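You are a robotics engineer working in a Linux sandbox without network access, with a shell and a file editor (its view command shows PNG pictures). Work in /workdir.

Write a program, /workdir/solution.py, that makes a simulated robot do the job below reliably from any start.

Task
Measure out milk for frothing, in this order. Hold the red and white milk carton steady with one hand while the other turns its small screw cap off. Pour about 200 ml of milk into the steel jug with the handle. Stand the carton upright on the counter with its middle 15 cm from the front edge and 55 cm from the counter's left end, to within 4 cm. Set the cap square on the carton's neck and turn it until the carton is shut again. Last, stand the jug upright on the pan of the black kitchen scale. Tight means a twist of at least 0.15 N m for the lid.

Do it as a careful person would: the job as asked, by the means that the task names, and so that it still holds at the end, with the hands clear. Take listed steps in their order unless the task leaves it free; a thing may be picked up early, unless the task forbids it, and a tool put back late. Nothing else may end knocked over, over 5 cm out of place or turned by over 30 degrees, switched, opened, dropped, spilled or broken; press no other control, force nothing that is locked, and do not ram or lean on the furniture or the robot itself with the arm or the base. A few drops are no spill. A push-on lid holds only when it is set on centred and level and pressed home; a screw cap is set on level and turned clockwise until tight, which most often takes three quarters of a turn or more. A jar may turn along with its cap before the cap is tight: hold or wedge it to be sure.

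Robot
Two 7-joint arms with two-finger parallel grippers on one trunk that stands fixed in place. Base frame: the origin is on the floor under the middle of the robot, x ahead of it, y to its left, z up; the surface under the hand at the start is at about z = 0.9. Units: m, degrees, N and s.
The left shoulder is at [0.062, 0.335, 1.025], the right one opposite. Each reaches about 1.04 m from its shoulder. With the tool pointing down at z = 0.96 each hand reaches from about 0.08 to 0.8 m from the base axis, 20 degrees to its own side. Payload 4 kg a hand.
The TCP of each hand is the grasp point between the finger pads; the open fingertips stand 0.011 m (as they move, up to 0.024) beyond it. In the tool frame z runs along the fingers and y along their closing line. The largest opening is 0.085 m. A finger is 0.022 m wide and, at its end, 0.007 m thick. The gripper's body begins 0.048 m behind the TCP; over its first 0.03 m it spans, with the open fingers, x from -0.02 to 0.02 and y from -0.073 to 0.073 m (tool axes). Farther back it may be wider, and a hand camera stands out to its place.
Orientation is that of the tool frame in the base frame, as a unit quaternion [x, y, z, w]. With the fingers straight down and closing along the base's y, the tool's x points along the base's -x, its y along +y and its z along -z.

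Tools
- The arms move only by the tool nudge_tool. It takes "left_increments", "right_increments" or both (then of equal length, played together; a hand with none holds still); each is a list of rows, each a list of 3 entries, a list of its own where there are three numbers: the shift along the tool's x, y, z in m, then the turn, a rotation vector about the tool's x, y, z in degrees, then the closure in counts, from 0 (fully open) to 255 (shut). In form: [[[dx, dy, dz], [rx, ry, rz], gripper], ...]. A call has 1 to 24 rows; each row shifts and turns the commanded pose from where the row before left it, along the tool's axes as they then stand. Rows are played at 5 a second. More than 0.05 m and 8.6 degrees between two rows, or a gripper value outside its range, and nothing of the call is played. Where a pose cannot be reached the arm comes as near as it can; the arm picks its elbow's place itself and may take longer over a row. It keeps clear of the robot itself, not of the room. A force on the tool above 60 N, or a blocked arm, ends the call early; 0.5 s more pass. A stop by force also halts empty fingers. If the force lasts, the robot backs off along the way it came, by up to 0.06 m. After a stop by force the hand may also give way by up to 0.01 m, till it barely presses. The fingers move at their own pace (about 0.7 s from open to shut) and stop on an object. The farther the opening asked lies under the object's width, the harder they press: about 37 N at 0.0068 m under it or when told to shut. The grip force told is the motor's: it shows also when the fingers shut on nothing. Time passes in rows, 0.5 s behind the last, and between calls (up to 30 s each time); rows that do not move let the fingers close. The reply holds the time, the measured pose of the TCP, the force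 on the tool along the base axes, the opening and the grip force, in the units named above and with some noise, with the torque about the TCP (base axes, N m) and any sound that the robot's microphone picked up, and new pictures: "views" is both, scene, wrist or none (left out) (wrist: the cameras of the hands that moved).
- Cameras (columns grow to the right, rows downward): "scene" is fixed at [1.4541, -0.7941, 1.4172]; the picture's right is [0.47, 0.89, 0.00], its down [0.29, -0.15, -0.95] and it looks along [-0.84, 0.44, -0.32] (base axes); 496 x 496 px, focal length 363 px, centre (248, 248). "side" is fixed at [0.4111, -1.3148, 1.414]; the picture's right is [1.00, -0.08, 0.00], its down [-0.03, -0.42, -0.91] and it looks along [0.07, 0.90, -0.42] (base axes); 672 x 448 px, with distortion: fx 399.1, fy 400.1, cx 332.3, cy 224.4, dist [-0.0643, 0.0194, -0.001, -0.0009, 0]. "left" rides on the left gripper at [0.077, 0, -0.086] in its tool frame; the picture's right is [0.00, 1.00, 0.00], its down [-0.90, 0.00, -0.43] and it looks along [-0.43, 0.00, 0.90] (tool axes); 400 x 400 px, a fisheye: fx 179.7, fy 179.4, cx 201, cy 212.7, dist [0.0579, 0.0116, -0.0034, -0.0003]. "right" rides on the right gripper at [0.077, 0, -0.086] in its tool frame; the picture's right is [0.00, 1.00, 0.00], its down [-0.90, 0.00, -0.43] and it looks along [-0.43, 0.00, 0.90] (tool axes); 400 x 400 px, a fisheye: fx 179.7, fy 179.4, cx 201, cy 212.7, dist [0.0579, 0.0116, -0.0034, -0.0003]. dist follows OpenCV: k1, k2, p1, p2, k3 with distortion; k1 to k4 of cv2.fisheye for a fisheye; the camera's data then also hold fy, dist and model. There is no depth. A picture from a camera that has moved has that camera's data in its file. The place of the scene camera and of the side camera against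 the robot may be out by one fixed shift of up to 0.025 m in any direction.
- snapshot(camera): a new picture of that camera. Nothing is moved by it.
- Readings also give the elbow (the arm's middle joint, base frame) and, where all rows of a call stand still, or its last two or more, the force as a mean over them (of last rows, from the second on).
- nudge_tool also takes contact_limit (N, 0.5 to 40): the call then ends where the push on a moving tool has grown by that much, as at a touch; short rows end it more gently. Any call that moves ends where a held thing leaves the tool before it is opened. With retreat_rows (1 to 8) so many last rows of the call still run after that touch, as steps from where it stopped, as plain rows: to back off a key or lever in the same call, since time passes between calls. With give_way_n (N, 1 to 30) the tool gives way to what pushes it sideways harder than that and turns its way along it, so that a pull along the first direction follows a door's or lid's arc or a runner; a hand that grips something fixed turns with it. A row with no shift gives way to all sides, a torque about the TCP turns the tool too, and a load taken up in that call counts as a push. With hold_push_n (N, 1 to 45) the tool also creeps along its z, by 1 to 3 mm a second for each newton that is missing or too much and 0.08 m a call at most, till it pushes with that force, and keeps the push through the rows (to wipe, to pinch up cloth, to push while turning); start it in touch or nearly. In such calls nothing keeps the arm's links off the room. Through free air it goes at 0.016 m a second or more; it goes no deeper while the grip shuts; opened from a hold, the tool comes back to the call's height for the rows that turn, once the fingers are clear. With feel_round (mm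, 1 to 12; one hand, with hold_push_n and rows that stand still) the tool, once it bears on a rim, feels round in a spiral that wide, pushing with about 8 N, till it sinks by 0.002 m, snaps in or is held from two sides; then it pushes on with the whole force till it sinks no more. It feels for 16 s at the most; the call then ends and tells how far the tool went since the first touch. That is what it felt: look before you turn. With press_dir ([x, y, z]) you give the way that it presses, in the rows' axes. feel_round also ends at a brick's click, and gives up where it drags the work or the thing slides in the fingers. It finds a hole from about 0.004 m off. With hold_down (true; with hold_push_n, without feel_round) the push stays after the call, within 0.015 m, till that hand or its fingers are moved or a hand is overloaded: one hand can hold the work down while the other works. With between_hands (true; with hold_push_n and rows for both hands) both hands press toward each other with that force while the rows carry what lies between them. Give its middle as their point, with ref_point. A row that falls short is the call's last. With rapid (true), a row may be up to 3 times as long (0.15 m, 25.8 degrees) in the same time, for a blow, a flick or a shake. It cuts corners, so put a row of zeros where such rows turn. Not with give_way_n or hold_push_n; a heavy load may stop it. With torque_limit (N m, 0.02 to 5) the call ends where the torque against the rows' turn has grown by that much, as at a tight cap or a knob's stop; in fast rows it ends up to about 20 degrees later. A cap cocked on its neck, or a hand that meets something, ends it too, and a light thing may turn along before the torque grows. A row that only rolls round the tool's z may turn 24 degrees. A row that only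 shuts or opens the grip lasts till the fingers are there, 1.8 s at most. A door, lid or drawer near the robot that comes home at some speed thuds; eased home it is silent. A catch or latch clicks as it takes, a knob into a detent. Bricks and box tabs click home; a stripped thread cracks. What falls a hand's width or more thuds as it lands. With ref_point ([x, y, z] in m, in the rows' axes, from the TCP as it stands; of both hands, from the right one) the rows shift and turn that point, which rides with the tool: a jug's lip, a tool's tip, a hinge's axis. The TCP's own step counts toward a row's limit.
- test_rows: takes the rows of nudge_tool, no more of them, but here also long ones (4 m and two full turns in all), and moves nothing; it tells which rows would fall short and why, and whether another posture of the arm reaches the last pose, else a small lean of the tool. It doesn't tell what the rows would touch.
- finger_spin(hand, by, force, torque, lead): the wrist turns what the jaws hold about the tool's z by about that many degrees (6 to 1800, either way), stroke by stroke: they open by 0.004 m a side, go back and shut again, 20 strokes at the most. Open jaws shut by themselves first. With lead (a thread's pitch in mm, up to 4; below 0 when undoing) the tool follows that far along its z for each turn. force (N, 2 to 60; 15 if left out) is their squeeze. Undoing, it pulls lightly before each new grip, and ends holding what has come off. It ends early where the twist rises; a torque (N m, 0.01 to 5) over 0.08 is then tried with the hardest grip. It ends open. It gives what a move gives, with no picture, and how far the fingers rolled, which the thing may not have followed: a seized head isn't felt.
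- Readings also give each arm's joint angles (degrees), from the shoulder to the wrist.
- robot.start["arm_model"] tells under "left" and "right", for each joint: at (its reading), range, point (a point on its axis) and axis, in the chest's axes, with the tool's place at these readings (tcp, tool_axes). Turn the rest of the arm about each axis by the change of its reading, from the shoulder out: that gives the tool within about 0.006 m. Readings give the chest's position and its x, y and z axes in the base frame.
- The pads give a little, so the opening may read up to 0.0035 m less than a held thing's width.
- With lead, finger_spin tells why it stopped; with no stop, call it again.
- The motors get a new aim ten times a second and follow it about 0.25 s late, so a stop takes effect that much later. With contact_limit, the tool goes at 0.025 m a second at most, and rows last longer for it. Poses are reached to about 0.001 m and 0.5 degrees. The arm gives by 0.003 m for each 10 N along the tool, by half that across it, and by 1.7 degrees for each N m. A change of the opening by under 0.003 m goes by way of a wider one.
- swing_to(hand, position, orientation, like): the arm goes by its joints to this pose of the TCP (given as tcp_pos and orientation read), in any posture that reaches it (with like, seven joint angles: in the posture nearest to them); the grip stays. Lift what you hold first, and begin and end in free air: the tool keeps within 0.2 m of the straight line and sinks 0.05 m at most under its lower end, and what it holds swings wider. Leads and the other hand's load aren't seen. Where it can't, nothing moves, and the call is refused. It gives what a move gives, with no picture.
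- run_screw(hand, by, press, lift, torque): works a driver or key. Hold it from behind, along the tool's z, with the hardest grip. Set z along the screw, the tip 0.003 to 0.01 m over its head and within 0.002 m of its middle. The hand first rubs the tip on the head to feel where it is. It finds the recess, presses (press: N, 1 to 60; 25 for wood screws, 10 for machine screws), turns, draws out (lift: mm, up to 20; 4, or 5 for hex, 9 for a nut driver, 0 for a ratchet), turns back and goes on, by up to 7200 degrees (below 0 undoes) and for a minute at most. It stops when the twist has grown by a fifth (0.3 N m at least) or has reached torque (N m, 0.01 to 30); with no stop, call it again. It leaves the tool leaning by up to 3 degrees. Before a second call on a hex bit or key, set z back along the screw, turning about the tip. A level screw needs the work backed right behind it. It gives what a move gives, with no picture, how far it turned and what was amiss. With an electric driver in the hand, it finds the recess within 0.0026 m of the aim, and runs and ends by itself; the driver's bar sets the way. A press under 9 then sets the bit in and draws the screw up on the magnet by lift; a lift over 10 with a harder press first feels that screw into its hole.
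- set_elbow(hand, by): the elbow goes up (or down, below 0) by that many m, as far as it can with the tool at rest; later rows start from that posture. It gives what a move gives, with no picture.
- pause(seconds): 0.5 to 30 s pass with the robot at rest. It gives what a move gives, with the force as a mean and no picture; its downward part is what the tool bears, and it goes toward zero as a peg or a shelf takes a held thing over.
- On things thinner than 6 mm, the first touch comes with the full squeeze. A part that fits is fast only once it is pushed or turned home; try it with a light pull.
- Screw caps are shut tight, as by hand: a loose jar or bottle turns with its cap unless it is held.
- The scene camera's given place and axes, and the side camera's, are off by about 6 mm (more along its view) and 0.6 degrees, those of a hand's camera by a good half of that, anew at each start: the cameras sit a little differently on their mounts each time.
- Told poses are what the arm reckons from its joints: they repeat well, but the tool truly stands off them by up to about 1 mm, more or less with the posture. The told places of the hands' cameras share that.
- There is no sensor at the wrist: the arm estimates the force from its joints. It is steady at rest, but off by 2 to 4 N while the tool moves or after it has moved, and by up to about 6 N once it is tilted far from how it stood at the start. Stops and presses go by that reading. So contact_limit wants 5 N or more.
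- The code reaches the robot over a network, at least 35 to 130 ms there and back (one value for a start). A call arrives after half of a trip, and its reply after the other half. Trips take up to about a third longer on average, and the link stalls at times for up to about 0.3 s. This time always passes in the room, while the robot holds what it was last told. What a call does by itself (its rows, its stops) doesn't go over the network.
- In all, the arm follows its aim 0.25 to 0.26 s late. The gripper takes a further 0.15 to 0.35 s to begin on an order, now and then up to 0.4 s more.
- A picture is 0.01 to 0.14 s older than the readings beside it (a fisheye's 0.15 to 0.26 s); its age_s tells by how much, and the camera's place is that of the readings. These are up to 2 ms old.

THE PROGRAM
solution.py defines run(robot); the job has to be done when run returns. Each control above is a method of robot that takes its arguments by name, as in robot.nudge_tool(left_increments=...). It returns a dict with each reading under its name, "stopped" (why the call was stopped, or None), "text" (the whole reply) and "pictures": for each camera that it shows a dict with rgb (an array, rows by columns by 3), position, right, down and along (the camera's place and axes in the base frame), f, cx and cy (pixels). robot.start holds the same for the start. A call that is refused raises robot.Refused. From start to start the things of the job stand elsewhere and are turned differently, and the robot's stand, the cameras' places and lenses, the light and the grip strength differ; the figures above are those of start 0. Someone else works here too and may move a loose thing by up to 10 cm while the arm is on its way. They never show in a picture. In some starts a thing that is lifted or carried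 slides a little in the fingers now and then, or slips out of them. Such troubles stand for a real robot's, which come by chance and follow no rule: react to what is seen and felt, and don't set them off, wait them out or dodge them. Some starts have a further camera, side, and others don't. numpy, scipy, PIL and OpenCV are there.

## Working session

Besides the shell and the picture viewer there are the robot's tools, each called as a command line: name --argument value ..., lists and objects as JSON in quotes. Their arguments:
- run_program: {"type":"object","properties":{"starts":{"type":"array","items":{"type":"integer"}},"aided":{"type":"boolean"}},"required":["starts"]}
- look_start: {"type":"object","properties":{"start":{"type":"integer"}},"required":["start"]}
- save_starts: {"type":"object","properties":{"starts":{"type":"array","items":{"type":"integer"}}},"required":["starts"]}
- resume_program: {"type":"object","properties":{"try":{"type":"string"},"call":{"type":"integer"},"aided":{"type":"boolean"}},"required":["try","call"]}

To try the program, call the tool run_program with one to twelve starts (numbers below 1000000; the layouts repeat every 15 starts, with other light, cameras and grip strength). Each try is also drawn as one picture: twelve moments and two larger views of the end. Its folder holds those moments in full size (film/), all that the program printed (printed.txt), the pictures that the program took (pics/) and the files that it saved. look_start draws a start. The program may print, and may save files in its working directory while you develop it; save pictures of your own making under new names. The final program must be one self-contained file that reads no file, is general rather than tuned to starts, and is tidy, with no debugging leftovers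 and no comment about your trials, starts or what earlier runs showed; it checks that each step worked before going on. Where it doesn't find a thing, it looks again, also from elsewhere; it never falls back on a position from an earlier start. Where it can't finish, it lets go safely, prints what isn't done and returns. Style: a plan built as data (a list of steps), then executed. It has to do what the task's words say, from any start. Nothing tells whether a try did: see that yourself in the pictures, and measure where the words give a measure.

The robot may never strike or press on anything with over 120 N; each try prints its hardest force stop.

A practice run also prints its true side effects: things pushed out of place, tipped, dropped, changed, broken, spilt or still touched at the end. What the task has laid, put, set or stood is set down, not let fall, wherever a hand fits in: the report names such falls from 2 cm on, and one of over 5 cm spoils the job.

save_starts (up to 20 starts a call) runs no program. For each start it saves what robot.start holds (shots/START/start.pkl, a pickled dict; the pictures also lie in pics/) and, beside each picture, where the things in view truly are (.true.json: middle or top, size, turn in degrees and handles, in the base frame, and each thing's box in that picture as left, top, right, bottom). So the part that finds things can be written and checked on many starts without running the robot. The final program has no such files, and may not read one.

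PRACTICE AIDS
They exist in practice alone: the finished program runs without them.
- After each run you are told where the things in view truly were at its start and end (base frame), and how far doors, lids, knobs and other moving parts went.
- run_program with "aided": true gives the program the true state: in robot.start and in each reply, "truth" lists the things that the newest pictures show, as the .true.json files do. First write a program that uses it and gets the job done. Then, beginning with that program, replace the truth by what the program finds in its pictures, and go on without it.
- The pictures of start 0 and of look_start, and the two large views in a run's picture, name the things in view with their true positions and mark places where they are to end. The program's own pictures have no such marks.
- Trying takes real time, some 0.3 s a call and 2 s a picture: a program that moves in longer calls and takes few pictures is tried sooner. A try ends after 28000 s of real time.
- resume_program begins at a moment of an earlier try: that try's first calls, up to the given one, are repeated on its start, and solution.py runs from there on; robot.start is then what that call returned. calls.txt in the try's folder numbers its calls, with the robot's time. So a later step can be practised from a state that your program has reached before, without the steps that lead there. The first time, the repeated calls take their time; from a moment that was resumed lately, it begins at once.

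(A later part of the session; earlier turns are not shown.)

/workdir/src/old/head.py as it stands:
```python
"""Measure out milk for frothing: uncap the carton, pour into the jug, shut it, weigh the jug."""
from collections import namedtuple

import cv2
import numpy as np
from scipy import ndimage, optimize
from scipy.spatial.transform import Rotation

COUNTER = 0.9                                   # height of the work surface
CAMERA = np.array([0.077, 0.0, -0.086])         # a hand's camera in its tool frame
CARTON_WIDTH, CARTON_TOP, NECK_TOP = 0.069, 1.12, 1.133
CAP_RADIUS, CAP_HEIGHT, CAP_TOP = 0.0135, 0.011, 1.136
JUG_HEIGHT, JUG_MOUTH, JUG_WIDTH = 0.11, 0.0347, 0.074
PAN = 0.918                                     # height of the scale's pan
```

run_program --starts '[6,7,10,11,14,1]' --aided true

```text
start 6: the program ran to its end; ended at 374 s after 181 calls; force stops 0; side effects: none; picture: runs/014_start6/film.png
truly, at the start (base frame, m): milk carton middle [0.573, -0.297, 1.016], turned -89.0 degrees; steel milk jug middle [0.51, 0.04, 0.955], turned -167.0 degrees; counter front strip top [0.53, -0.4, 0.9], turned -90.0 degrees; kitchen scale pan top [0.818, 0.104, 0.918], turned -90.0 degrees; lid middle [0.573, -0.297, 1.131], turned -89.0 degrees
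truly, at the end (base frame, m): milk carton middle [0.555, -0.304, 1.016], turned -45.0 degrees; steel milk jug middle [0.811, 0.11, 0.973], turned 70.0 degrees; counter front strip top [0.53, -0.4, 0.9], turned -90.0 degrees; kitchen scale pan top [0.818, 0.104, 0.918], turned -90.0 degrees; kitchen scale tare button middle [0.714, 0.049, 0.919], slid to -0.0 (shut 0.0, open 0.002); kitchen scale middle [0.8, 0.104, 0.909], turned -90.0 degrees; cup lid middle [0.72, -0.076, 0.906], turned -75.0 degrees; cup lid middle [0.83, -0.061, 0.906], turned 10.0 degrees; paper cup middle [0.745, -0.201, 0.959], turned -80.0 degrees; left counter drawer middle [0.587, -0.068, 0.744], slid to 0.0 (shut 0.0, open 0.38); plastic cup middle [0.87, -0.186, 0.959], turned -40.0 degrees; sponge middle [1.0, 0.133, 0.916]; steel spoon pot middle [1.02, 0.044, 0.95], turned -90.0 degrees; lid middle [0.555, -0.304, 1.131], turned -140.0 degrees; paper cup middle [0.73, -0.316, 0.959], turned -100.0 degrees; plastic cup middle [0.855, -0.306, 0.959], turned -90.0 degrees
truly, parts that move: left tray key slides from 0 (shut) to 2 (open) mm: -0 at the start, -0 to -0 on the way, -0 at the end; middle tray key slides from 0 (shut) to 2 (open) mm: -0 at the start, -0 to -0 on the way, -0 at the end; ice key slides from 0 (shut) to 2 (open) mm: -0 at the start, -0 to -0 on the way, -0 at the end; right tray key slides from 0 (shut) to 2 (open) mm: -0 at the start, -0 to -0 on the way, -0 at the end; cold water key slides from 0 (shut) to 2 (open) mm: -0 at the start, -0 to -0 on the way, -0 at the end; pump switch turns from 0 (shut) to 90 (open) degrees: 90 at the start, 90 to 90 on the way, 90 at the end; hot tap key slides from 0 (shut) to 2 (open) mm: -0 at the start, -0 to -0 on the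 way, -0 at the end; kitchen scale tare button slides from 0 (shut) to 2 (open) mm: -0 at the start, -0 to -0 on the way, -0 at the end
                                                                                                                                                                                                                                                                                                                                                                                                                                                                                                                                                                                                                                                                                                                                                                                                                                                                                                                                                                                                                                                                                                                                                                                                                                                                                                                                                                                                                                                                                                                                                                                                                                                                                                                                                                                                                                                                                                                                                                                                                                                                                                                                                                                                                                                                                                                                                        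                                                                                                                                                                                                                                        end

start 7: the program ran to its end; ended at 393 s after 177 calls; force stops 0; side effects: none; picture: runs/014_start7/film.png
truly, at the start (base frame, m): milk carton middle [0.55, -0.317, 1.016], turned -150.0 degrees; steel milk jug middle [0.545, 0.033, 0.955], turned -47.0 degrees; counter front strip top [0.53, -0.35, 0.9], turned -90.0 degrees; kitchen scale pan top [0.818, 0.201, 0.918], turned -90.0 degrees; lid middle [0.55, -0.317, 1.131], turned -150.0 degrees
truly, at the end (base frame, m): milk carton middle [0.551, -0.25, 1.016], turned -134.0 degrees; steel milk jug middle [0.829, 0.213, 0.973], turned 48.0 degrees; counter front strip top [0.53, -0.35, 0.9], turned -90.0 degrees; kitchen scale pan top [0.818, 0.201, 0.918], turned -90.0 degrees; kitchen scale tare button middle [0.714, 0.146, 0.919], slid to -0.0 (shut 0.0, open 0.002); kitchen scale middle [0.8, 0.201, 0.909], turned -90.0 degrees; cup lid middle [0.72, 0.021, 0.906], turned -75.0 degrees; cup lid middle [0.83, 0.036, 0.906], turned 10.0 degrees; paper cup middle [0.745, -0.104, 0.959], turned -80.0 degrees; plastic cup middle [0.87, -0.089, 0.959], turned -40.0 degrees; left counter drawer middle [0.587, -0.018, 0.744], slid to 0.0 (shut 0.0, open 0.38); sponge middle [1.0, 0.231, 0.916]; steel spoon pot middle [1.02, 0.141, 0.95], turned -90.0 degrees; paper cup middle [0.73, -0.219, 0.959], turned -100.0 degrees; plastic cup middle [0.855, -0.209, 0.959], turned -90.0 degrees; lid middle [0.551, -0.25, 1.131], turned 138.0 degrees
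truly, parts that move: left tray key slides from 0 (shut) to 2 (open) mm: -0 at the start, -0 to -0 on the way, -0 at the end; middle tray key slides from 0 (shut) to 2 (open) mm: -0 at the start, -0 to -0 on the way, -0 at the end; right tray key slides from 0 (shut) to 2 (open) mm: -0 at the start, -0 to -0 on the way, -0 at the end; ice key slides from 0 (shut) to 2 (open) mm: -0 at the start, -0 to -0 on the way, -0 at the end; pump switch turns from 0 (shut) to 90 (open) degrees: 90 at the start, 90 to 90 on the way, 90 at the end; cold water key slides from 0 (shut) to 2 (open) mm: -0 at the start, -0 to -0 on the way, -0 at the end; hot tap key slides from 0 (shut) to 2 (open) mm: -0 at the start, -0 to -0 on the way, -0 at the end; soda key slides from 0 (shut) to 2 (open) mm: -0 at the start, -0 to -0 on the way, -0 at the end
                                                                                                                                                                                                                                                                                                                                                                                                                                                                                                                                                                                                                                                                                                                                                                                                                                                                                                                                                                                                                                                                                                                                                                                                                                                                                                                                                                                                                                                                                                                                                                                                               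                                                                                                                                                                                                                                                                                                                                                                                                                                                                                                                                                                                                                                                                                                                                                                                                                                                                                                                                                                                 end

start 10: the program ran to its end; ended at 66 s after 38 calls; force stops 0; side effects: none; picture: runs/014_start10/film.png
truly, at the start (base frame, m): milk carton middle [0.489, -0.304, 1.016], turned 18.0 degrees; steel milk jug middle [0.43, 0.056, 0.955], turned -103.0 degrees; counter front strip top [0.48, -0.4, 0.9], turned -90.0 degrees; kitchen scale pan top [0.768, 0.145, 0.918], turned -90.0 degrees; lid middle [0.489, -0.304, 1.131], turned 17.0 degrees; kitchen scale tare button middle [0.664, 0.09, 0.919], slid to -0.0 (shut 0.0, open 0.002)
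truly, at the end (base frame, m): milk carton middle [0.494, -0.379, 1.016], turned 45.0 degrees; steel milk jug middle [0.48, -0.011, 0.955], turned -104.0 degrees; counter front strip top [0.48, -0.4, 0.9], turned -90.0 degrees; kitchen scale pan top [0.768, 0.145, 0.918], turned -90.0 degrees; kitchen scale tare button middle [0.664, 0.09, 0.919], slid to -0.0 (shut 0.0, open 0.002); cup lid middle [0.67, -0.035, 0.906], turned -75.0 degrees; kitchen scale middle [0.75, 0.145, 0.909], turned -90.0 degrees; paper cup middle [0.695, -0.16, 0.959], turned -80.0 degrees
truly, parts that move: kitchen scale tare button slides from 0 (shut) to 2 (open) mm: -0 at the start, -0 to -0 on the way, -0 at the end; left tray key slides from 0 (shut) to 2 (open) mm: -0 at the start, -0 to -0 on the way, -0 at the end; middle tray key slides from 0 (shut) to 2 (open) mm: -0 at the start, -0 to -0 on the way, -0 at the end; ice key slides from 0 (shut) to 2 (open) mm: -0 at the start, -0 to -0 on the way, -0 at the end; right tray key slides from 0 (shut) to 2 (open) mm: -0 at the start, -0 to -0 on the way, -0 at the end; cold water key slides from 0 (shut) to 2 (open) mm: -0 at the start, -0 to -0 on the way, -0 at the end; pump switch turns from 0 (shut) to 90 (open) degrees: 90 at the start, 90 to 90 on the way, 90 at the end; hot tap key slides from 0 (shut) to 2 (open) mm: -0 at the start, -0 to -0 on the way, -0 at the end
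                                                                                                                                                                                                                                                                                                                                                                                                                                                                                                                                                                                                                                                                                                                                                                                                                                                                                                                                                                                                                                                                                                                                                                                                                                                                                                                                                                                                                                                                                                                                                                                                                                                                                                                                                                                                                                                                                                                                                                                                                                                                                                                                                                                                                                                                                                                                                                                                                                                                                                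                                                                                                end

start 11: the program ran to its end; ended at 441 s after 243 calls; force stops 0; side effects: none; picture: runs/014_start11/film.png
truly, at the start (base frame, m): milk carton middle [0.522, -0.202, 1.016], turned 86.0 degrees; steel milk jug middle [0.423, -0.002, 0.955], turned 122.0 degrees; counter front strip top [0.48, -0.35, 0.9], turned -90.0 degrees; kitchen scale pan top [0.748, 0.18, 0.918], turned -90.0 degrees; lid middle [0.522, -0.202, 1.131], turned 86.0 degrees; cup lid middle [0.65, 0.0, 0.906], turned -75.0 degrees
truly, at the end (base frame, m): milk carton middle [0.506, -0.255, 1.016], turned 43.0 degrees; steel milk jug middle [0.536, -0.004, 0.955], turned 52.0 degrees; counter front strip top [0.48, -0.35, 0.9], turned -90.0 degrees; kitchen scale pan top [0.748, 0.18, 0.918], turned -90.0 degrees; lid middle [0.474, -0.488, 0.905], turned -131.0 degrees; pump switch middle [0.704, -0.496, 0.948], turned to 90.0 degrees (shut 0.0, open 90.0); ice cube middle [0.706, -0.654, 0.996], turned 28.0 degrees; right tray key middle [0.705, -0.452, 0.942], slid to -0.0 (shut 0.0, open 0.002)
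truly, parts that move: left tray key slides from 0 (shut) to 2 (open) mm: -0 at the start, -0 to -0 on the way, -0 at the end; middle tray key slides from 0 (shut) to 2 (open) mm: -0 at the start, -0 to -0 on the way, -0 at the end; ice key slides from 0 (shut) to 2 (open) mm: -0 at the start, -0 to -0 on the way, -0 at the end; cold water key slides from 0 (shut) to 2 (open) mm: -0 at the start, -0 to -0 on the way, -0 at the end; right tray key slides from 0 (shut) to 2 (open) mm: -0 at the start, -0 to -0 on the way, -0 at the end; kitchen scale tare button slides from 0 (shut) to 2 (open) mm: -0 at the start, -0 to -0 on the way, -0 at the end; pump switch turns from 0 (shut) to 90 (open) degrees: 90 at the start, 90 to 90 on the way, 90 at the end; hot tap key slides from 0 (shut) to 2 (open) mm: -0 at the start, -0 to -0 on the way, -0 at the end
                                                                                                                                                                                                                                                                                                                                                                                                                                                                                                                                                                                                                                                                                                                                                                                                                                                                                                                                                                                                                                                                                                                                                                                                                                                                                                                                                                                                                                                                                                                                                                                              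                                                                                                                                                                                                                                                                                                                                                                                                                                                                                                                                                                                                                                                                                                                                                                                                                                                                                                                                                                                                  end

start 14: the program ran to its end; ended at 367 s after 175 calls; force stops 0; side effects: none; picture: runs/014_start14/film.png
truly, at the start (base frame, m): milk carton middle [0.545, -0.42, 1.016], turned -49.0 degrees; steel milk jug middle [0.522, 0.028, 0.955], turned 146.0 degrees; counter front strip top [0.53, -0.4, 0.9], turned -90.0 degrees; kitchen scale pan top [0.818, 0.146, 0.918], turned -90.0 degrees; lid middle [0.545, -0.42, 1.131], turned -49.0 degrees
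truly, at the end (base frame, m): milk carton middle [0.556, -0.302, 1.016], turned -45.0 degrees; steel milk jug middle [0.825, 0.163, 0.973], turned 51.0 degrees; counter front strip top [0.53, -0.4, 0.9], turned -90.0 degrees; kitchen scale pan top [0.818, 0.146, 0.918], turned -90.0 degrees; kitchen scale tare button middle [0.714, 0.091, 0.919], slid to -0.0 (shut 0.0, open 0.002); kitchen scale middle [0.8, 0.146, 0.909], turned -90.0 degrees; cup lid middle [0.72, -0.034, 0.906], turned -75.0 degrees; cup lid middle [0.83, -0.019, 0.906], turned 10.0 degrees; paper cup middle [0.745, -0.159, 0.959], turned -80.0 degrees; plastic cup middle [0.87, -0.144, 0.959], turned -40.0 degrees; left counter drawer middle [0.587, -0.068, 0.744], slid to 0.0 (shut 0.0, open 0.38); sponge middle [1.0, 0.176, 0.916]; steel spoon pot middle [1.02, 0.086, 0.95], turned -90.0 degrees; paper cup middle [0.73, -0.274, 0.959], turned -100.0 degrees; plastic cup middle [0.855, -0.264, 0.959], turned -90.0 degrees; lid middle [0.556, -0.302, 1.131], turned -139.0 degrees
truly, parts that move: left tray key slides from 0 (shut) to 2 (open) mm: -0 at the start, -0 to -0 on the way, -0 at the end; middle tray key slides from 0 (shut) to 2 (open) mm: -0 at the start, -0 to -0 on the way, -0 at the end; right tray key slides from 0 (shut) to 2 (open) mm: -0 at the start, -0 to -0 on the way, -0 at the end; pump switch turns from 0 (shut) to 90 (open) degrees: 90 at the start, 90 to 90 on the way, 90 at the end; ice key slides from 0 (shut) to 2 (open) mm: -0 at the start, -0 to -0 on the way, -0 at the end; cold water key slides from 0 (shut) to 2 (open) mm: -0 at the start, -0 to -0 on the way, -0 at the end; hot tap key slides from 0 (shut) to 2 (open) mm: -0 at the start, -0 to -0 on the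 way, -0 at the end; soda key slides from 0 (shut) to 2 (open) mm: -0 at the start, -0 to -0 on the way, -0 at the end
                                                                                                                                                                                                                                                                                                                                                                                                                                                                                                                                                                                                                                                                                                                                                                                                                                                                                                                                                                                                                                                                                                                                                                                                                                                                                                                                                                                                                                                                                                                                                                                                                                                                                                                                                                                                                                                                                                                                                                                                                                                                                                                                                                                                                                                                                                                                                                         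                                                                                                                                                                                                                       end

start 1: the program ran to its end; ended at 595 s after 311 calls; force stops 0; side effects: none; picture: runs/014_start1/film.png
truly, at the start (base frame, m): milk carton middle [0.521, -0.415, 1.016], turned -138.0 degrees; steel milk jug middle [0.509, 0.088, 0.955], turned 109.0 degrees; counter front strip top [0.48, -0.4, 0.9], turned -90.0 degrees; kitchen scale pan top [0.768, 0.099, 0.918], turned -90.0 degrees; lid middle [0.521, -0.415, 1.131], turned -138.0 degrees; kitchen scale tare button middle [0.664, 0.044, 0.919], slid to -0.0 (shut 0.0, open 0.002)
truly, at the end (base frame, m): milk carton middle [0.509, -0.306, 1.016], turned -134.0 degrees; steel milk jug middle [0.605, 0.069, 0.955], turned 52.0 degrees; counter front strip top [0.48, -0.4, 0.9], turned -90.0 degrees; kitchen scale pan top [0.78, 0.098, 0.918], turned -87.0 degrees; lid middle [0.509, -0.306, 1.131], turned 139.0 degrees; pump switch middle [0.704, -0.546, 0.948], turned to 90.0 degrees (shut 0.0, open 90.0); middle tray key middle [0.705, -0.458, 0.942], slid to -0.0 (shut 0.0, open 0.002); right tray key middle [0.705, -0.502, 0.942], slid to -0.0 (shut 0.0, open 0.002)
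truly, parts that move: kitchen scale tare button slides from 0 (shut) to 2 (open) mm: -0 at the start, -0 to -0 on the way, -0 at the end; left tray key slides from 0 (shut) to 2 (open) mm: -0 at the start, -0 to -0 on the way, -0 at the end; middle tray key slides from 0 (shut) to 2 (open) mm: -0 at the start, -0 to -0 on the way, -0 at the end; right tray key slides from 0 (shut) to 2 (open) mm: -0 at the start, -0 to -0 on the way, -0 at the end; pump switch turns from 0 (shut) to 90 (open) degrees: 90 at the start, 90 to 90 on the way, 90 at the end; ice key slides from 0 (shut) to 2 (open) mm: -0 at the start, -0 to -0 on the way, -0 at the end; cold water key slides from 0 (shut) to 2 (open) mm: -0 at the start, -0 to -0 on the way, -0 at the end; hot tap key slides from 0 (shut) to 2 (open) mm: -0 at the start, -0 to -0 on the way, -0 at the end
                                                                                                                                                                                                                                                                                                                                                                                                                                                                                                                                                                                                                                                                                                                                                                                                                                                                                                                                                                                                                                                                                                                                                                                                                                                                                                                                                                                                                                                                                                                                                                                              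                                                                                                                                                                                                                                                                                                                                                                                                                                                                                                                                                                                                                                                                                                                                                                                                                                                                                                                                                                                                  end
```

```bash
cd /workdir; for s in 6 7 10 11 14 1; do echo "== $s"; grep -E "^(While|Not|The|real|Trace)|= (milk|rim)" runs/014_start$s/printed.txt | cut -c1-200; done; grep -v '^ *$' runs/014_start10/printed.txt | tail -16 | cut -c1-230
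```

```text
== 6
While trying to stand the carton at its place: the carton has shifted in the fingers
    = milk_level 0.9444 0.0443
The jug holds about 202 ml.
    = rim_height 1.0447
The job is done.
real 1171.2723784446716
== 7
While trying to stand the carton at its place: the carton has shifted in the fingers
    = milk_level 0.946 0.047
The jug holds about 210 ml.
    = rim_height 1.0535
While trying to stand the jug on the scale: the jug is not where it was
While trying to stand the jug on the scale: the jug is not where it was
The job is done.
real 1212.6394777297974
== 10
While trying to stand the jug ready: the jug is not where it was
While letting go: the right hand was held up: it falls short
Not done: stand the jug ready; hold the carton steady; turn the cap off; capwide; pour the milk into the jug; stand the carton at its place; check the amount of milk; screw the cap on tight; leave the
real 125.68741774559021
== 11
    = milk_level 0.9472 0.0523
The jug holds about 215 ml.
While trying to screw the cap on tight: the cap does not sit on the neck
While trying to screw the cap on tight: the cap does not sit on the neck
While trying to screw the cap on tight: the cap does not sit on the neck
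While trying to screw the cap on tight: the cap does not sit on the neck
Not done: screw the cap on tight; leave the carton standing; stand the jug on the scale; display
real 1322.8135702610016
== 14
    = milk_level 0.945 0.0416
The jug holds about 205 ml.
While trying to screw the cap on tight: the cap does not sit on the neck
    = rim_height 1.0503
The job is done.
real 1223.7009105682373
== 1
While trying to pour the milk into the jug: the carton has shifted in the fingers
While trying to pour the milk into the jug: the carton has shifted in the fingers
    = milk_level 0.9447 0.0359
The jug holds about 203 ml.
While trying to screw the cap on tight: the cap does not sit on the neck
    = rim_height 1.054
While trying to stand the jug on the scale: the right hand was held up: stopped in row 12 (right hand): the held thing left the tool; the commanded pose is now the measured one
While trying to stand the jug on the scale: the jug is not to be seen
While trying to stand the jug on the scale: the jug is not to be seen
While trying to stand the jug on the scale: the jug is not to be seen
Not done: stand the jug on the scale; display
real 1708.9117333889008
  54.1 stage_jug.fly r (4s) P[0.4141,-0.016,1.2594] J[26,11,-29,60,16,90,-25] F[-0.4,0.5,-1.5] w0.0849 g0.0  
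  snap 11 stage_jug.find C[0.494,-0.379,1.016]45/0 J[0.43,0.056,0.955]-103/0 L[0.494,-0.379,1.131]45/0
  56.0 stage_jug.fly r (3s) P[0.3995,0.0359,1.1076] J[24,17,-32,79,11,71,-8] F[-1.2,0.9,-0.2] w0.0849 g0.1  
  snap 12 stage_jug.inspect C[0.494,-0.379,1.016]45/0 J[0.43,0.056,0.955]-103/0 L[0.494,-0.379,1.131]45/0
    = locate [0.4338 0.0725] -102.8049 0.9979 0.8247
  61.7 stage_jug.shift r (9s) P[0.4341,0.073,1.0649] J[47,34,0,56,0,90,-150] F[-0.7,0.4,-0.7] w0.0849 g0.0  
  62.5 stage_jug.shift r (2s) P[0.4337,0.0728,1.0508] J[47,34,0,59,0,87,-150] F[-0.1,0.4,0.0] w0.0849 g0.1  
  snap 13 stage_jug.confirm C[0.494,-0.379,1.016]45/0 J[0.48,-0.011,0.955]-104/0
While trying to stand the jug ready: the jug is not where it was
  63.4 recover.jaws r (1s) P[0.4336,0.0728,1.0505] J[47,34,0,59,0,87,-150] F[-0.5,0.9,-0.5] w0.0849 g0.1  
  64.6 recover.back_off r (2s) P[0.4342,0.0721,1.1098] J[47,35,1,46,0,99,-150] F[0.3,0.5,-1.4] w0.0849 g0.1  
  65.9 recover r (2s) P[0.4334,0.0717,1.1837] J[47,40,1,23,-1,117,-150] F[0.6,-0.4,-0.7] w0.0849 g0.1  right hand out of reach, approached as far as the arm can: row 2 (row 2: joint 6 at its end (1 is at the shoulder); short by 0.
While letting go: the right hand was held up: it falls short
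Not done: stand the jug ready; hold the carton steady; turn the cap off; capwide; pour the milk into the jug; stand the carton at its place; check the amount of milk; screw the cap on tight; leave the carton standing; stand the ju
real 125.68741774559021
                                                                                                                                                                                                                                      
```

```bash
cd /workdir && awk '/top_up/{f=1} f' runs/014_start11/printed.txt | head -52 | cut -c1-190
```

```text
  201.4 top_up.fly r (11s) P[0.4402,-0.0694,1.0966] J[17,-2,-19,109,5,38,-9] F[-0.2,0.0,-0.5] w0.0853 g0.1  
  snap 34 top_up.milk_in_jug C[0.507,-0.25,1.016]45/0 J[0.536,-0.004,0.955]52/0 L[0.476,-0.486,0.905]-134/0
    = milk_level 0.9472 0.0523
The jug holds about 215 ml.
  205.6 recap.fly r (12s) P[0.4299,-0.2487,1.1836] J[6,10,-8,70,1,100,-13] F[-0.4,-0.5,0.3] w0.0853 g0.0  
  snap 35 recap.inspect C[0.507,-0.25,1.016]45/0 J[0.536,-0.004,0.955]52/0 L[0.476,-0.486,0.905]-134/0
    = locate [ 0.5068 -0.2501] 44.7167 0.9977 1.0
  208.8 recap.fly r (11s) P[0.396,-0.488,0.9759] J[-19,13,7,106,-2,62,27] F[0.6,1.0,0.1] w0.0853 g0.1  
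  snap 36 recap.inspect C[0.507,-0.25,1.016]45/0 J[0.536,-0.004,0.955]52/0 L[0.476,-0.486,0.905]-134/0
    = locate [ 0.4761 -0.4869] -0.0 0.9743 1.0
  210.0 recap r (4s) P[0.4774,-0.486,0.9493] J[-17,24,6,95,-3,61,23] F[1.5,0.3,-0.7] w0.0483 g0.0  
  211.5 recap.feel r (5s) P[0.4752,-0.4876,0.9241] J[-17,25,6,98,-3,57,24] F[0.0,0.0,0.3] w0.0483 g0.1  
  213.4 recap.jaws r (6s) P[0.4752,-0.488,0.9246] J[-17,25,6,98,-3,57,24] F[0.4,0.4,-0.5] w0.0269 g29.8  
  217.5 recap.carry r (16s) P[0.5058,-0.2489,1.1647] J[10,20,0,60,0,100,-10] F[1.4,-0.1,0.1] w0.0269 g29.6  
  219.4 recap.feel r (7s) P[0.5075,-0.2506,1.1572] J[10,20,0,62,0,99,-10] F[1.4,0.1,0.4] w0.0269 g29.7  stopped in row 7 (right hand): FORCE
While trying to screw the cap on tight: the cap does not sit on the neck
  snap 37 recover C[0.507,-0.25,1.016]45/0 J[0.536,-0.004,0.955]52/0 L[0.508,-0.251,1.138]-134/0
    = carton_slide -0.0 0.0749 0.999
  220.5 recover.feel l (4s) P[0.5048,-0.2478,1.0185] J[59,47,2,111,-13,-69,3] F[0.6,-0.9,3.0] w0.0673 g29.2 t0.00 
  221.8 recover.jaws l (4s) P[0.5046,-0.248,1.0162] J[59,47,2,111,-13,-69,3] F[-0.1,-0.9,-0.3] w0.0853 g0.1 t0.00 
  223.2 recover.carry r (4s) P[0.5068,-0.2509,1.1904] J[10,21,0,54,0,105,-10] F[0.3,-0.6,0.4] w0.0269 g30.0  
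  227.1 recover.carry r (9s) P[0.4746,-0.4874,0.9367] J[-17,24,6,97,-3,59,23] F[0.7,0.8,0.7] w0.0269 g29.6  
  228.5 recover.feel r (3s) P[0.4754,-0.488,0.9245] J[-17,25,5,98,-3,57,24] F[-0.6,0.4,2.0] w0.0269 g29.3  
  229.8 recover.jaws r (3s) P[0.4752,-0.4882,0.9239] J[-17,25,5,98,-3,57,24] F[-0.4,0.1,0.7] w0.0853 g0.0  
  230.7 recover.back_off r (3s) P[0.4747,-0.4874,0.9729] J[-17,22,6,93,-2,65,23] F[0.3,0.0,-0.5] w0.0853 g0.0  
  231.5 recover.jaws r (1s) P[0.475,-0.4875,0.9726] J[-17,22,6,93,-2,65,23] F[0.2,-0.1,-0.2] w0.0853 g0.0  
  232.6 recover.back_off r (2s) P[0.4753,-0.4875,1.0337] J[-17,19,6,85,-2,76,23] F[0.2,-0.2,0.3] w0.0853 g0.1  
  234.6 recover.fly r (4s) P[0.3976,-0.4805,1.267] J[-22,1,9,67,-8,100,28] F[0.6,-1.4,0.3] w0.0853 g0.0  
  235.3 recover.jaws l (1s) P[0.5048,-0.2481,1.0161] J[59,48,2,111,-13,-69,3] F[-0.2,0.4,0.4] w0.0853 g0.0 t0.00 
  236.5 recover.back_off l (2s) P[0.459,-0.2014,1.0164] J[61,45,2,124,-15,-78,2] F[-1.5,0.1,0.7] w0.0853 g0.0 t0.00 
  237.8 recover.release_carton l (2s) P[0.4275,-0.1699,1.1554] J[62,20,1,127,-20,-58,10] F[-0.4,0.3,0.4] w0.0853 g0.1 t0.11 
  246.8 recover.swing l (14s) P[0.1999,0.1201,1.2199] J[53,-7,-2,81,0,106,-1] F[-1.2,-1.0,-0.6] w0.0853 g0.1 t89.90 
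  249.3 stage_carton.fly r (5s) P[0.4276,-0.247,1.1848] J[4,10,-11,70,2,100,-14] F[0.5,-0.3,0.6] w0.0853 g0.0  
  snap 38 stage_carton.inspect C[0.507,-0.25,1.016]45/0 J[0.536,-0.004,0.955]52/0 L[0.476,-0.488,0.905]-134/0
    = locate [ 0.5069 -0.2511] 44.6773 0.9971 1.0
  250.1 hold_carton.fly r (1s) P[0.4307,-0.2512,1.1836] J[3,10,-11,70,2,100,-14] F[0.1,0.3,1.0] w0.0853 g0.0  
  snap 39 hold_carton.inspect C[0.507,-0.25,1.016]45/0 J[0.536,-0.004,0.955]52/0 L[0.476,-0.488,0.905]-134/0
    = locate [ 0.5073 -0.2508] 44.7036 0.9967 1.0
  259.5 hold_carton.swing l (14s) P[0.4024,-0.1441,1.1394] J[61,20,-3,134,-20,-66,10] F[0.1,0.4,0.7] w0.0853 g0.0 t0.18 
  snap 40 hold_carton.confirm C[0.507,-0.25,1.016]45/0 J[0.536,-0.004,0.955]52/0 L[0.476,-0.488,0.905]-134/0
  260.9 hold_carton l (2s) P[0.4608,-0.2049,1.0201] J[58,44,-3,123,-15,-78,6] F[-1.6,0.1,-0.2] w0.0853 g0.1 t0.00 
  snap 41 hold_carton.confirm C[0.507,-0.25,1.016]45/0 J[0.536,-0.004,0.955]52/0 L[0.476,-0.488,0.905]-134/0
  264.2 hold_carton.feel l (5s) P[0.5078,-0.2498,1.0205] J[56,47,-2,111,-13,-68,6] F[-0.9,0.5,0.6] w0.0853 g0.1 t0.08 
  266.1 hold_carton.jaws l (4s) P[0.5067,-0.2502,1.0205] J[56,47,-2,111,-13,-68,6] F[-0.6,0.8,1.3] w0.0666 g29.8 t0.00 
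  snap 42 hold_carton.grip_carton C[0.507,-0.251,1.016]44/0 J[0.536,-0.004,0.955]52/0 L[0.476,-0.488,0.905]-134/0
  snap 43 stand_carton.watch_slide C[0.507,-0.251,1.016]44/0 J[0.536,-0.004,0.955]52/0 L[0.476,-0.488,0.905]-134/0
    = carton_slide -0.0 0.0 0.9998
  267.1 stand_carton.fly r (2s) P[0.4299,-0.2515,1.1836] J[3,10,-11,71,2,100,-14] F[0.4,-0.3,0.0] w0.0853 g0.1  
  snap 44 stand_carton.inspect C[0.507,-0.251,1.016]44/0 J[0.536,-0.004,0.955]52/0 L[0.476,-0.488,0.905]-134/0
    = locate [ 0.5067 -0.2509] 44.3952 0.9975 1.0
  268.0 uncap.fly r (2s) P[0.4298,-0.2511,1.1837] J[3,10,-11,70,2,100,-13] F[0.4,0.2,0.0] w0.0853 g0.1  
  snap 45 uncap.inspect C[0.507,-0.251,1.016]44/0 J[0.536,-0.004,0.955]52/0 L[0.476,-0.488,0.905]-134/0
```

```bash
cd /workdir && awk '/ weigh/{f=1} f' runs/014_start1/printed.txt | head -50 | cut -c1-190
```

```text
  471.1 weigh.fly r (4s) P[0.4154,-0.0164,1.2621] J[26,12,-28,59,16,91,-25] F[-1.6,-0.7,-0.6] w0.0853 g0.0  
  snap 73 weigh.scan C[0.509,-0.306,1.016]-134/0 J[0.537,-0.055,0.955]53/0 L[0.509,-0.306,1.131]139/0
  473.3 weigh.fly r (4s) P[0.4799,-0.0954,1.1075] J[8,14,-28,83,8,70,-6] F[-1.6,-0.2,1.0] w0.0853 g0.0  
  snap 74 weigh.inspect C[0.509,-0.306,1.016]-134/0 J[0.537,-0.055,0.955]53/0 L[0.509,-0.306,1.131]139/0
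    = locate [ 0.525  -0.0678] 52.0737 1.048 0.8866
  477.3 weigh r (6s) P[0.4749,-0.1098,1.0249] J[21,5,9,139,-127,30,146] F[-3.0,1.6,-0.5] w0.0853 g0.2  
  snap 75 weigh.confirm C[0.509,-0.306,1.016]-134/0 J[0.537,-0.055,0.955]53/0 L[0.509,-0.306,1.131]139/0
  480.7 weigh.feel r (6s) P[0.5206,-0.0713,0.988] J[27,17,10,135,-142,34,156] F[-3.3,0.6,-1.2] w0.0853 g0.1  
  482.3 weigh.jaws r (3s) P[0.5208,-0.0713,0.9885] J[27,17,10,135,-142,35,157] F[-3.1,-0.8,2.4] w0.0744 g40.5  
  486.5 weigh.carry r (28s) P[0.5723,0.0944,1.031] J[52,24,18,109,-147,13,143] F[-3.3,0.8,-5.9] w0.0691 g39.9  
  snap 76 weigh C[0.509,-0.306,1.016]-134/0 J[0.578,0.104,0.966]54/0 L[0.509,-0.306,1.131]139/0
    = rim_height 1.054
  489.4 weigh.carry r (20s) P[0.6775,0.0939,1.0341] J[26,34,-9,91,-123,3,131] F[-1.9,1.2,-1.6] w0.0264 g1.8  stopped in row 12 (right hand): the held thing left the tool; the commanded pose 
While trying to stand the jug on the scale: the right hand was held up: stopped in row 12 (right hand): the held thing left the tool; the commanded pose is now the measured one
  490.9 recover.holds l (15s) P[0.2,0.1201,1.2195] J[48,-7,-6,81,-1,106,0] F[1.0,-1.1,-1.0] w0.0853 g0.1 t90.00 
  492.5 recover.jaws r (11s) P[0.6768,0.0949,1.036] J[26,34,-9,91,-123,3,131] F[-2.3,1.5,-0.3] w0.0853 g0.0  
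  493.3 recover.jaws r (1s) P[0.6768,0.0949,1.0359] J[26,34,-9,91,-123,3,131] F[-2.3,1.7,-0.4] w0.0853 g0.1  
  494.6 recover.back_off r (2s) P[0.6378,0.0607,1.0666] J[20,26,-14,99,-120,3,129] F[-2.9,1.8,-1.8] w0.0853 g0.0  
  496.7 recover r (4s) P[0.5232,-0.0175,1.2191] J[-49,19,-98,101,-137,-26,152] F[-2.7,1.0,-2.1] w0.0853 g0.0  
  505.4 recover.swing r (13s) P[0.3978,-0.3299,1.2666] J[-7,-4,-6,71,-1,98,1] F[-0.4,1.5,0.6] w0.0853 g0.1  
  507.1 recover.fly r (4s) P[0.3985,-0.4807,1.2672] J[-19,1,12,67,-8,99,29] F[-0.8,1.1,-0.6] w0.0853 g0.0  
  510.6 weigh.fly r (5s) P[0.4153,-0.0154,1.2615] J[28,11,-26,59,15,91,-25] F[-0.9,0.8,-0.1] w0.0853 g0.1  
  snap 77 weigh.scan C[0.509,-0.306,1.016]-134/0 J[0.605,0.069,0.955]52/0 L[0.509,-0.306,1.131]139/0
  513.3 weigh.fly r (4s) P[0.6541,0.0793,1.099] J[26,40,-21,47,17,67,-7] F[-3.0,1.2,0.1] w0.0853 g0.0  
  snap 78 weigh.inspect C[0.509,-0.306,1.016]-134/0 J[0.605,0.069,0.955]52/0 L[0.509,-0.306,1.131]139/0
    = locate [0.6833 0.0715] 138.0321 1.0033 0.3918
  516.0 weigh.fly r (4s) P[0.4137,-0.0184,1.2603] J[28,10,-25,61,14,90,-24] F[-1.4,-0.1,-0.1] w0.0853 g0.2  
  snap 79 weigh.find C[0.509,-0.306,1.016]-134/0 J[0.605,0.069,0.955]52/0 L[0.509,-0.306,1.131]139/0
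  518.5 weigh.fly r (4s) P[0.5714,-0.0859,1.1067] J[13,26,-22,66,11,76,-7] F[0.0,-0.7,0.1] w0.0853 g0.1  
  snap 80 weigh.inspect C[0.509,-0.306,1.016]-134/0 J[0.605,0.069,0.955]52/0 L[0.509,-0.306,1.131]139/0
    = locate [ 0.6527 -0.0749] 21.3028 0.8869 0.6392
  521.1 weigh.fly r (4s) P[0.4068,-0.1608,1.2637] J[9,0,-20,69,5,93,-15] F[-1.2,1.0,0.7] w0.0853 g0.1  
  snap 81 weigh.find C[0.509,-0.306,1.016]-134/0 J[0.605,0.069,0.955]52/0 L[0.509,-0.306,1.131]139/0
  523.7 weigh.fly r (4s) P[0.5725,-0.1172,1.1069] J[10,24,-20,68,9,74,-6] F[-1.1,0.3,0.7] w0.0853 g0.0  
  snap 82 weigh.inspect C[0.509,-0.306,1.016]-134/0 J[0.605,0.069,0.955]52/0 L[0.509,-0.306,1.131]139/0
    = locate [ 0.6531 -0.0863] 21.7018 0.88 0.5979
  526.4 weigh.fly r (4s) P[0.4133,0.0437,1.2617] J[40,18,-22,51,19,94,-31] F[-0.4,1.0,0.0] w0.0853 g0.1  
  snap 83 weigh.find C[0.509,-0.306,1.016]-134/0 J[0.605,0.069,0.955]52/0 L[0.509,-0.306,1.131]139/0
  529.1 weigh.fly r (4s) P[0.5726,-0.0722,1.1066] J[14,27,-22,64,11,76,-7] F[-1.3,0.6,1.3] w0.0853 g0.1  
  snap 84 weigh.inspect C[0.509,-0.306,1.016]-134/0 J[0.605,0.069,0.955]52/0 L[0.509,-0.306,1.131]139/0
    = locate [ 0.6524 -0.0699] -9.5412 0.8825 0.6082
While trying to stand the jug on the scale: the jug is not to be seen
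  530.0 recover.jaws r (1s) P[0.5724,-0.0722,1.1061] J[14,27,-22,64,11,76,-7] F[-1.4,-0.1,0.2] w0.0853 g0.1  
  531.1 recover.back_off r (2s) P[0.5586,-0.0794,1.1651] J[15,25,-22,56,11,86,-6] F[-1.9,0.4,-0.2] w0.0853 g0.2  
  532.1 recover r (2s) P[0.5592,-0.0797,1.22] J[17,27,-21,42,12,97,-4] F[-2.4,-0.3,-0.8] w0.0853 g0.1  
  534.2 recover.swing r (4s) P[0.3974,-0.3302,1.2669] J[-2,-4,-1,72,0,98,1] F[-0.2,-0.2,0.5] w0.0853 g0.0  
  536.1 recover.fly r (3s) P[0.3985,-0.4802,1.2667] J[-15,1,16,67,-8,100,29] F[-1.8,1.3,-0.1] w0.0853 g0.1  
  539.6 weigh.fly r (5s) P[0.4152,-0.0162,1.2612] J[27,11,-27,59,15,91,-25] F[-2.1,0.5,-0.2] w0.0853 g0.1  
  snap 85 weigh.scan C[0.509,-0.306,1.016]-134/0 J[0.605,0.069,0.955]52/0 L[0.509,-0.306,1.131]139/0
  542.4 weigh.fly r (4s) P[0.6543,0.0793,1.0997] J[26,40,-22,47,18,67,-8] F[-2.3,0.1,-0.2] w0.0853 g0.1  
```

```bash
cd /workdir && wc -l src/*.py && cat build.sh && cat src/head.py src/motion.py
```

```text
  131 src/a1.py
   27 src/cam.py
   52 src/dev.py
   19 src/e1.py
   50 src/e2.py
   15 src/e3.py
   23 src/e4.py
   17 src/e5.py
   24 src/e6.py
   25 src/e7.py
  136 src/hand.py
   38 src/head.py
  429 src/job.py
   47 src/kin.py
   71 src/lib0.py
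  100 src/motion.py
  219 src/vision.py
 1423 total
#!/bin/bash
cd /workdir; cat src/head.py src/motion.py src/vision.py src/hand.py src/job.py > final.py
if [ "$1" = dev ]; then cat final.py src/dev.py > solution.py; else cp final.py solution.py; fi
python3 -m py_compile solution.py && wc -l solution.py; awk 'length>120{print FILENAME": "FNR}' final.py
"""Measure out milk for frothing: uncap the carton, pour into the jug, shut the carton, weigh the jug.

The left hand holds and tips the carton. The right hand does the rest, and its camera finds the
things. Lengths are in metres, angles in degrees, places in the base frame.
"""
import itertools
import re
from collections import namedtuple

import cv2
import numpy as np
from scipy import ndimage, optimize
from scipy.spatial.transform import Rotation

# Sizes, and heights of things that stand on the counter.
COUNTER, PAN = 0.9, 0.918
CARTON_WIDTH, CARTON_TOP, NECK_TOP = 0.069, 1.12, 1.133
CAP_RADIUS, CAP_HEIGHT, CAP_TOP = 0.0135, 0.011, 1.136
JUG_MOUTH, JUG_TOP = 0.0347, 1.01
CAMERA = np.array([0.077, 0.0, -0.086])     # a hand's camera in its tool frame
RIGHT_SHOULDER = np.array([0.062, -0.335])

# Heights of the TCP, and the clearance under what is carried.
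HOLD_Z, OVERHEAD_Z, LIFT = 1.02, 1.19, 0.025

# Pouring. Each stop is the carton's tilt, how far its spout is short of the jug's middle, and
# the spout's height. The milk runs until it is level with the spout, so the last tilt sets the amount.
POUR_AZIMUTH, HANDLE_AZIMUTH = -25.0, 52.0
POUR_PATH = ((0, 0.14, 1.16), (25, 0.075, 1.155), (45, 0.035, 1.115), (58, 0.024, 1.083),
             (66, 0.02, 1.066), (74, 0.02, 1.059), (81, 0.02, 1.055))
AMOUNT, FULL_TILT, ML_PER_DEGREE = 200.0, 83.5, 29.0
FULL_LEVEL, ML_PER_METRE = COUNTER + 0.044, 4700.0

TRIES = 4


class Setback(Exception):
    """Something did not go as planned."""


# ---------------------------------------------------------------- poses and reach

def wrap(angle, period=360.0):
    return (angle + period / 2) % period - period / 2


def heading(angle):
    """Level unit vector (x, y) at that many degrees from the base's x."""
    return np.array([np.cos(np.radians(angle)), np.sin(np.radians(angle))])


def bearing(start, end):
    return np.degrees(np.arctan2(end[1] - start[1], end[0] - start[0]))


def pose(xy, z, azimuth, tilt=0.0, roll=0.0):
    """A tool pose. The fingers lean by tilt from straight down toward azimuth; at roll 0 they
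    close along a level line and the camera is on the side of the azimuth, or on top."""
    return np.array([xy[0], xy[1], z, azimuth, tilt, roll], float)


def axes(p):
    """The tool's x, y, z of a pose, as columns."""
    return Rotation.from_euler("ZYZ", [p[3], 180.0 - p[4], 180.0 + p[5]], degrees=True).as_matrix()


def shifted(p, offset):
    """The pose moved by an offset given in its own axes."""
    return np.r_[p[:3] + axes(p) @ np.asarray(offset, float), p[3:]]


def raised(p, by):
    return p + [0, 0, by, 0, 0, 0]


def eye(xy, z, azimuth, tilt=0.0):
    """The tool pose that puts the hand's camera at a place."""
    return shifted(pose(xy, z, azimuth, tilt), -CAMERA)


def lookout(y):
    """A pose from which the camera overlooks the stretch of counter around y."""
    return eye([0.45, y], 1.37, np.interp(y, [-0.33, 0], [0, 25]), np.interp(y, [-0.33, 0], [15, 22]))


def overhead(p):
    """A pose over all that stands on the counter, as near to p as the right arm gets up there."""
    reach = p[:2] - RIGHT_SHOULDER
    xy = RIGHT_SHOULDER + reach * min(1.0, 0.56 / np.linalg.norm(reach))
    return p if p[2] >= OVERHEAD_Z - 0.01 else pose(xy, OVERHEAD_Z, *p[3:])


def between(a, b, step, turn):
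    """Poses from a (left out) to b, at most step metres and turn degrees apart."""
    change = b - a
    count = max(np.linalg.norm(change[:3]) / step, np.abs(change[3:]).sum() / turn, 1)
    return list(np.linspace(a, b, int(np.ceil(count - 1e-6)) + 1)[1:])


class Kinematics:
    """One arm's geometry, for judging beforehand what it can reach."""

    def __init__(self, model, chest):
        self.zero = np.array(model["at"])
        self.low, self.high = np.array(model["range"]).T
        self.points = np.array(model["point"]) + chest
        self.joint_axes = np.array(model["axis"]) / np.linalg.norm(model["axis"], axis=1)[:, None]
        self.tcp = np.array(model["tcp"]) + chest
        self.tool = Rotation.from_matrix(np.array(model["tool_axes"]).T).as_matrix()

    def forward(self, joints):
        """The TCP, the tool's axes, and a point and the direction of each joint's axis."""
        turns = Rotation.from_rotvec(self.joint_axes * (joints - self.zero)[:, None], degrees=True)
        rot, shift, points, directions = np.eye(3), np.zeros(3), [], []
        for point, axis, turn in zip(self.points, self.joint_axes, turns.as_matrix()):
            points.append(rot @ point + shift)
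            directions.append(rot @ axis)
            shift = shift + rot @ (point - turn @ point)
            rot = rot @ turn
        return rot @ self.tcp + shift, rot @ self.tool, np.array(points), np.array(directions)

    def follow(self, joints, poses):
        """The joint angles after going through the poses, or None if that nears a joint's end."""
        joints = np.array(joints, float)
        for p in poses:
            goal = axes(p)
            for _ in range(25):
                tcp, tool, points, directions = self.forward(joints)
                miss = np.r_[p[:3] - tcp, 0.3 * Rotation.from_matrix(goal @ tool.T).as_rotvec()]
                if np.linalg.norm(miss) < 5e-4:
                    break
                jac = np.vstack([np.cross(directions, tcp - points).T, 0.3 * directions.T])
                change = np.degrees(jac.T @ np.linalg.solve(jac @ jac.T + 1e-4 * np.eye(6), miss))
                joints += change * min(1.0, 15.0 / np.abs(change).max())
                joints = np.clip(joints, self.low + [3, 3, 3, 14, 3, 3, 8], self.high - [3, 3, 3, 3, 3, 3, 8])
            else:
                return None
        return joints
```

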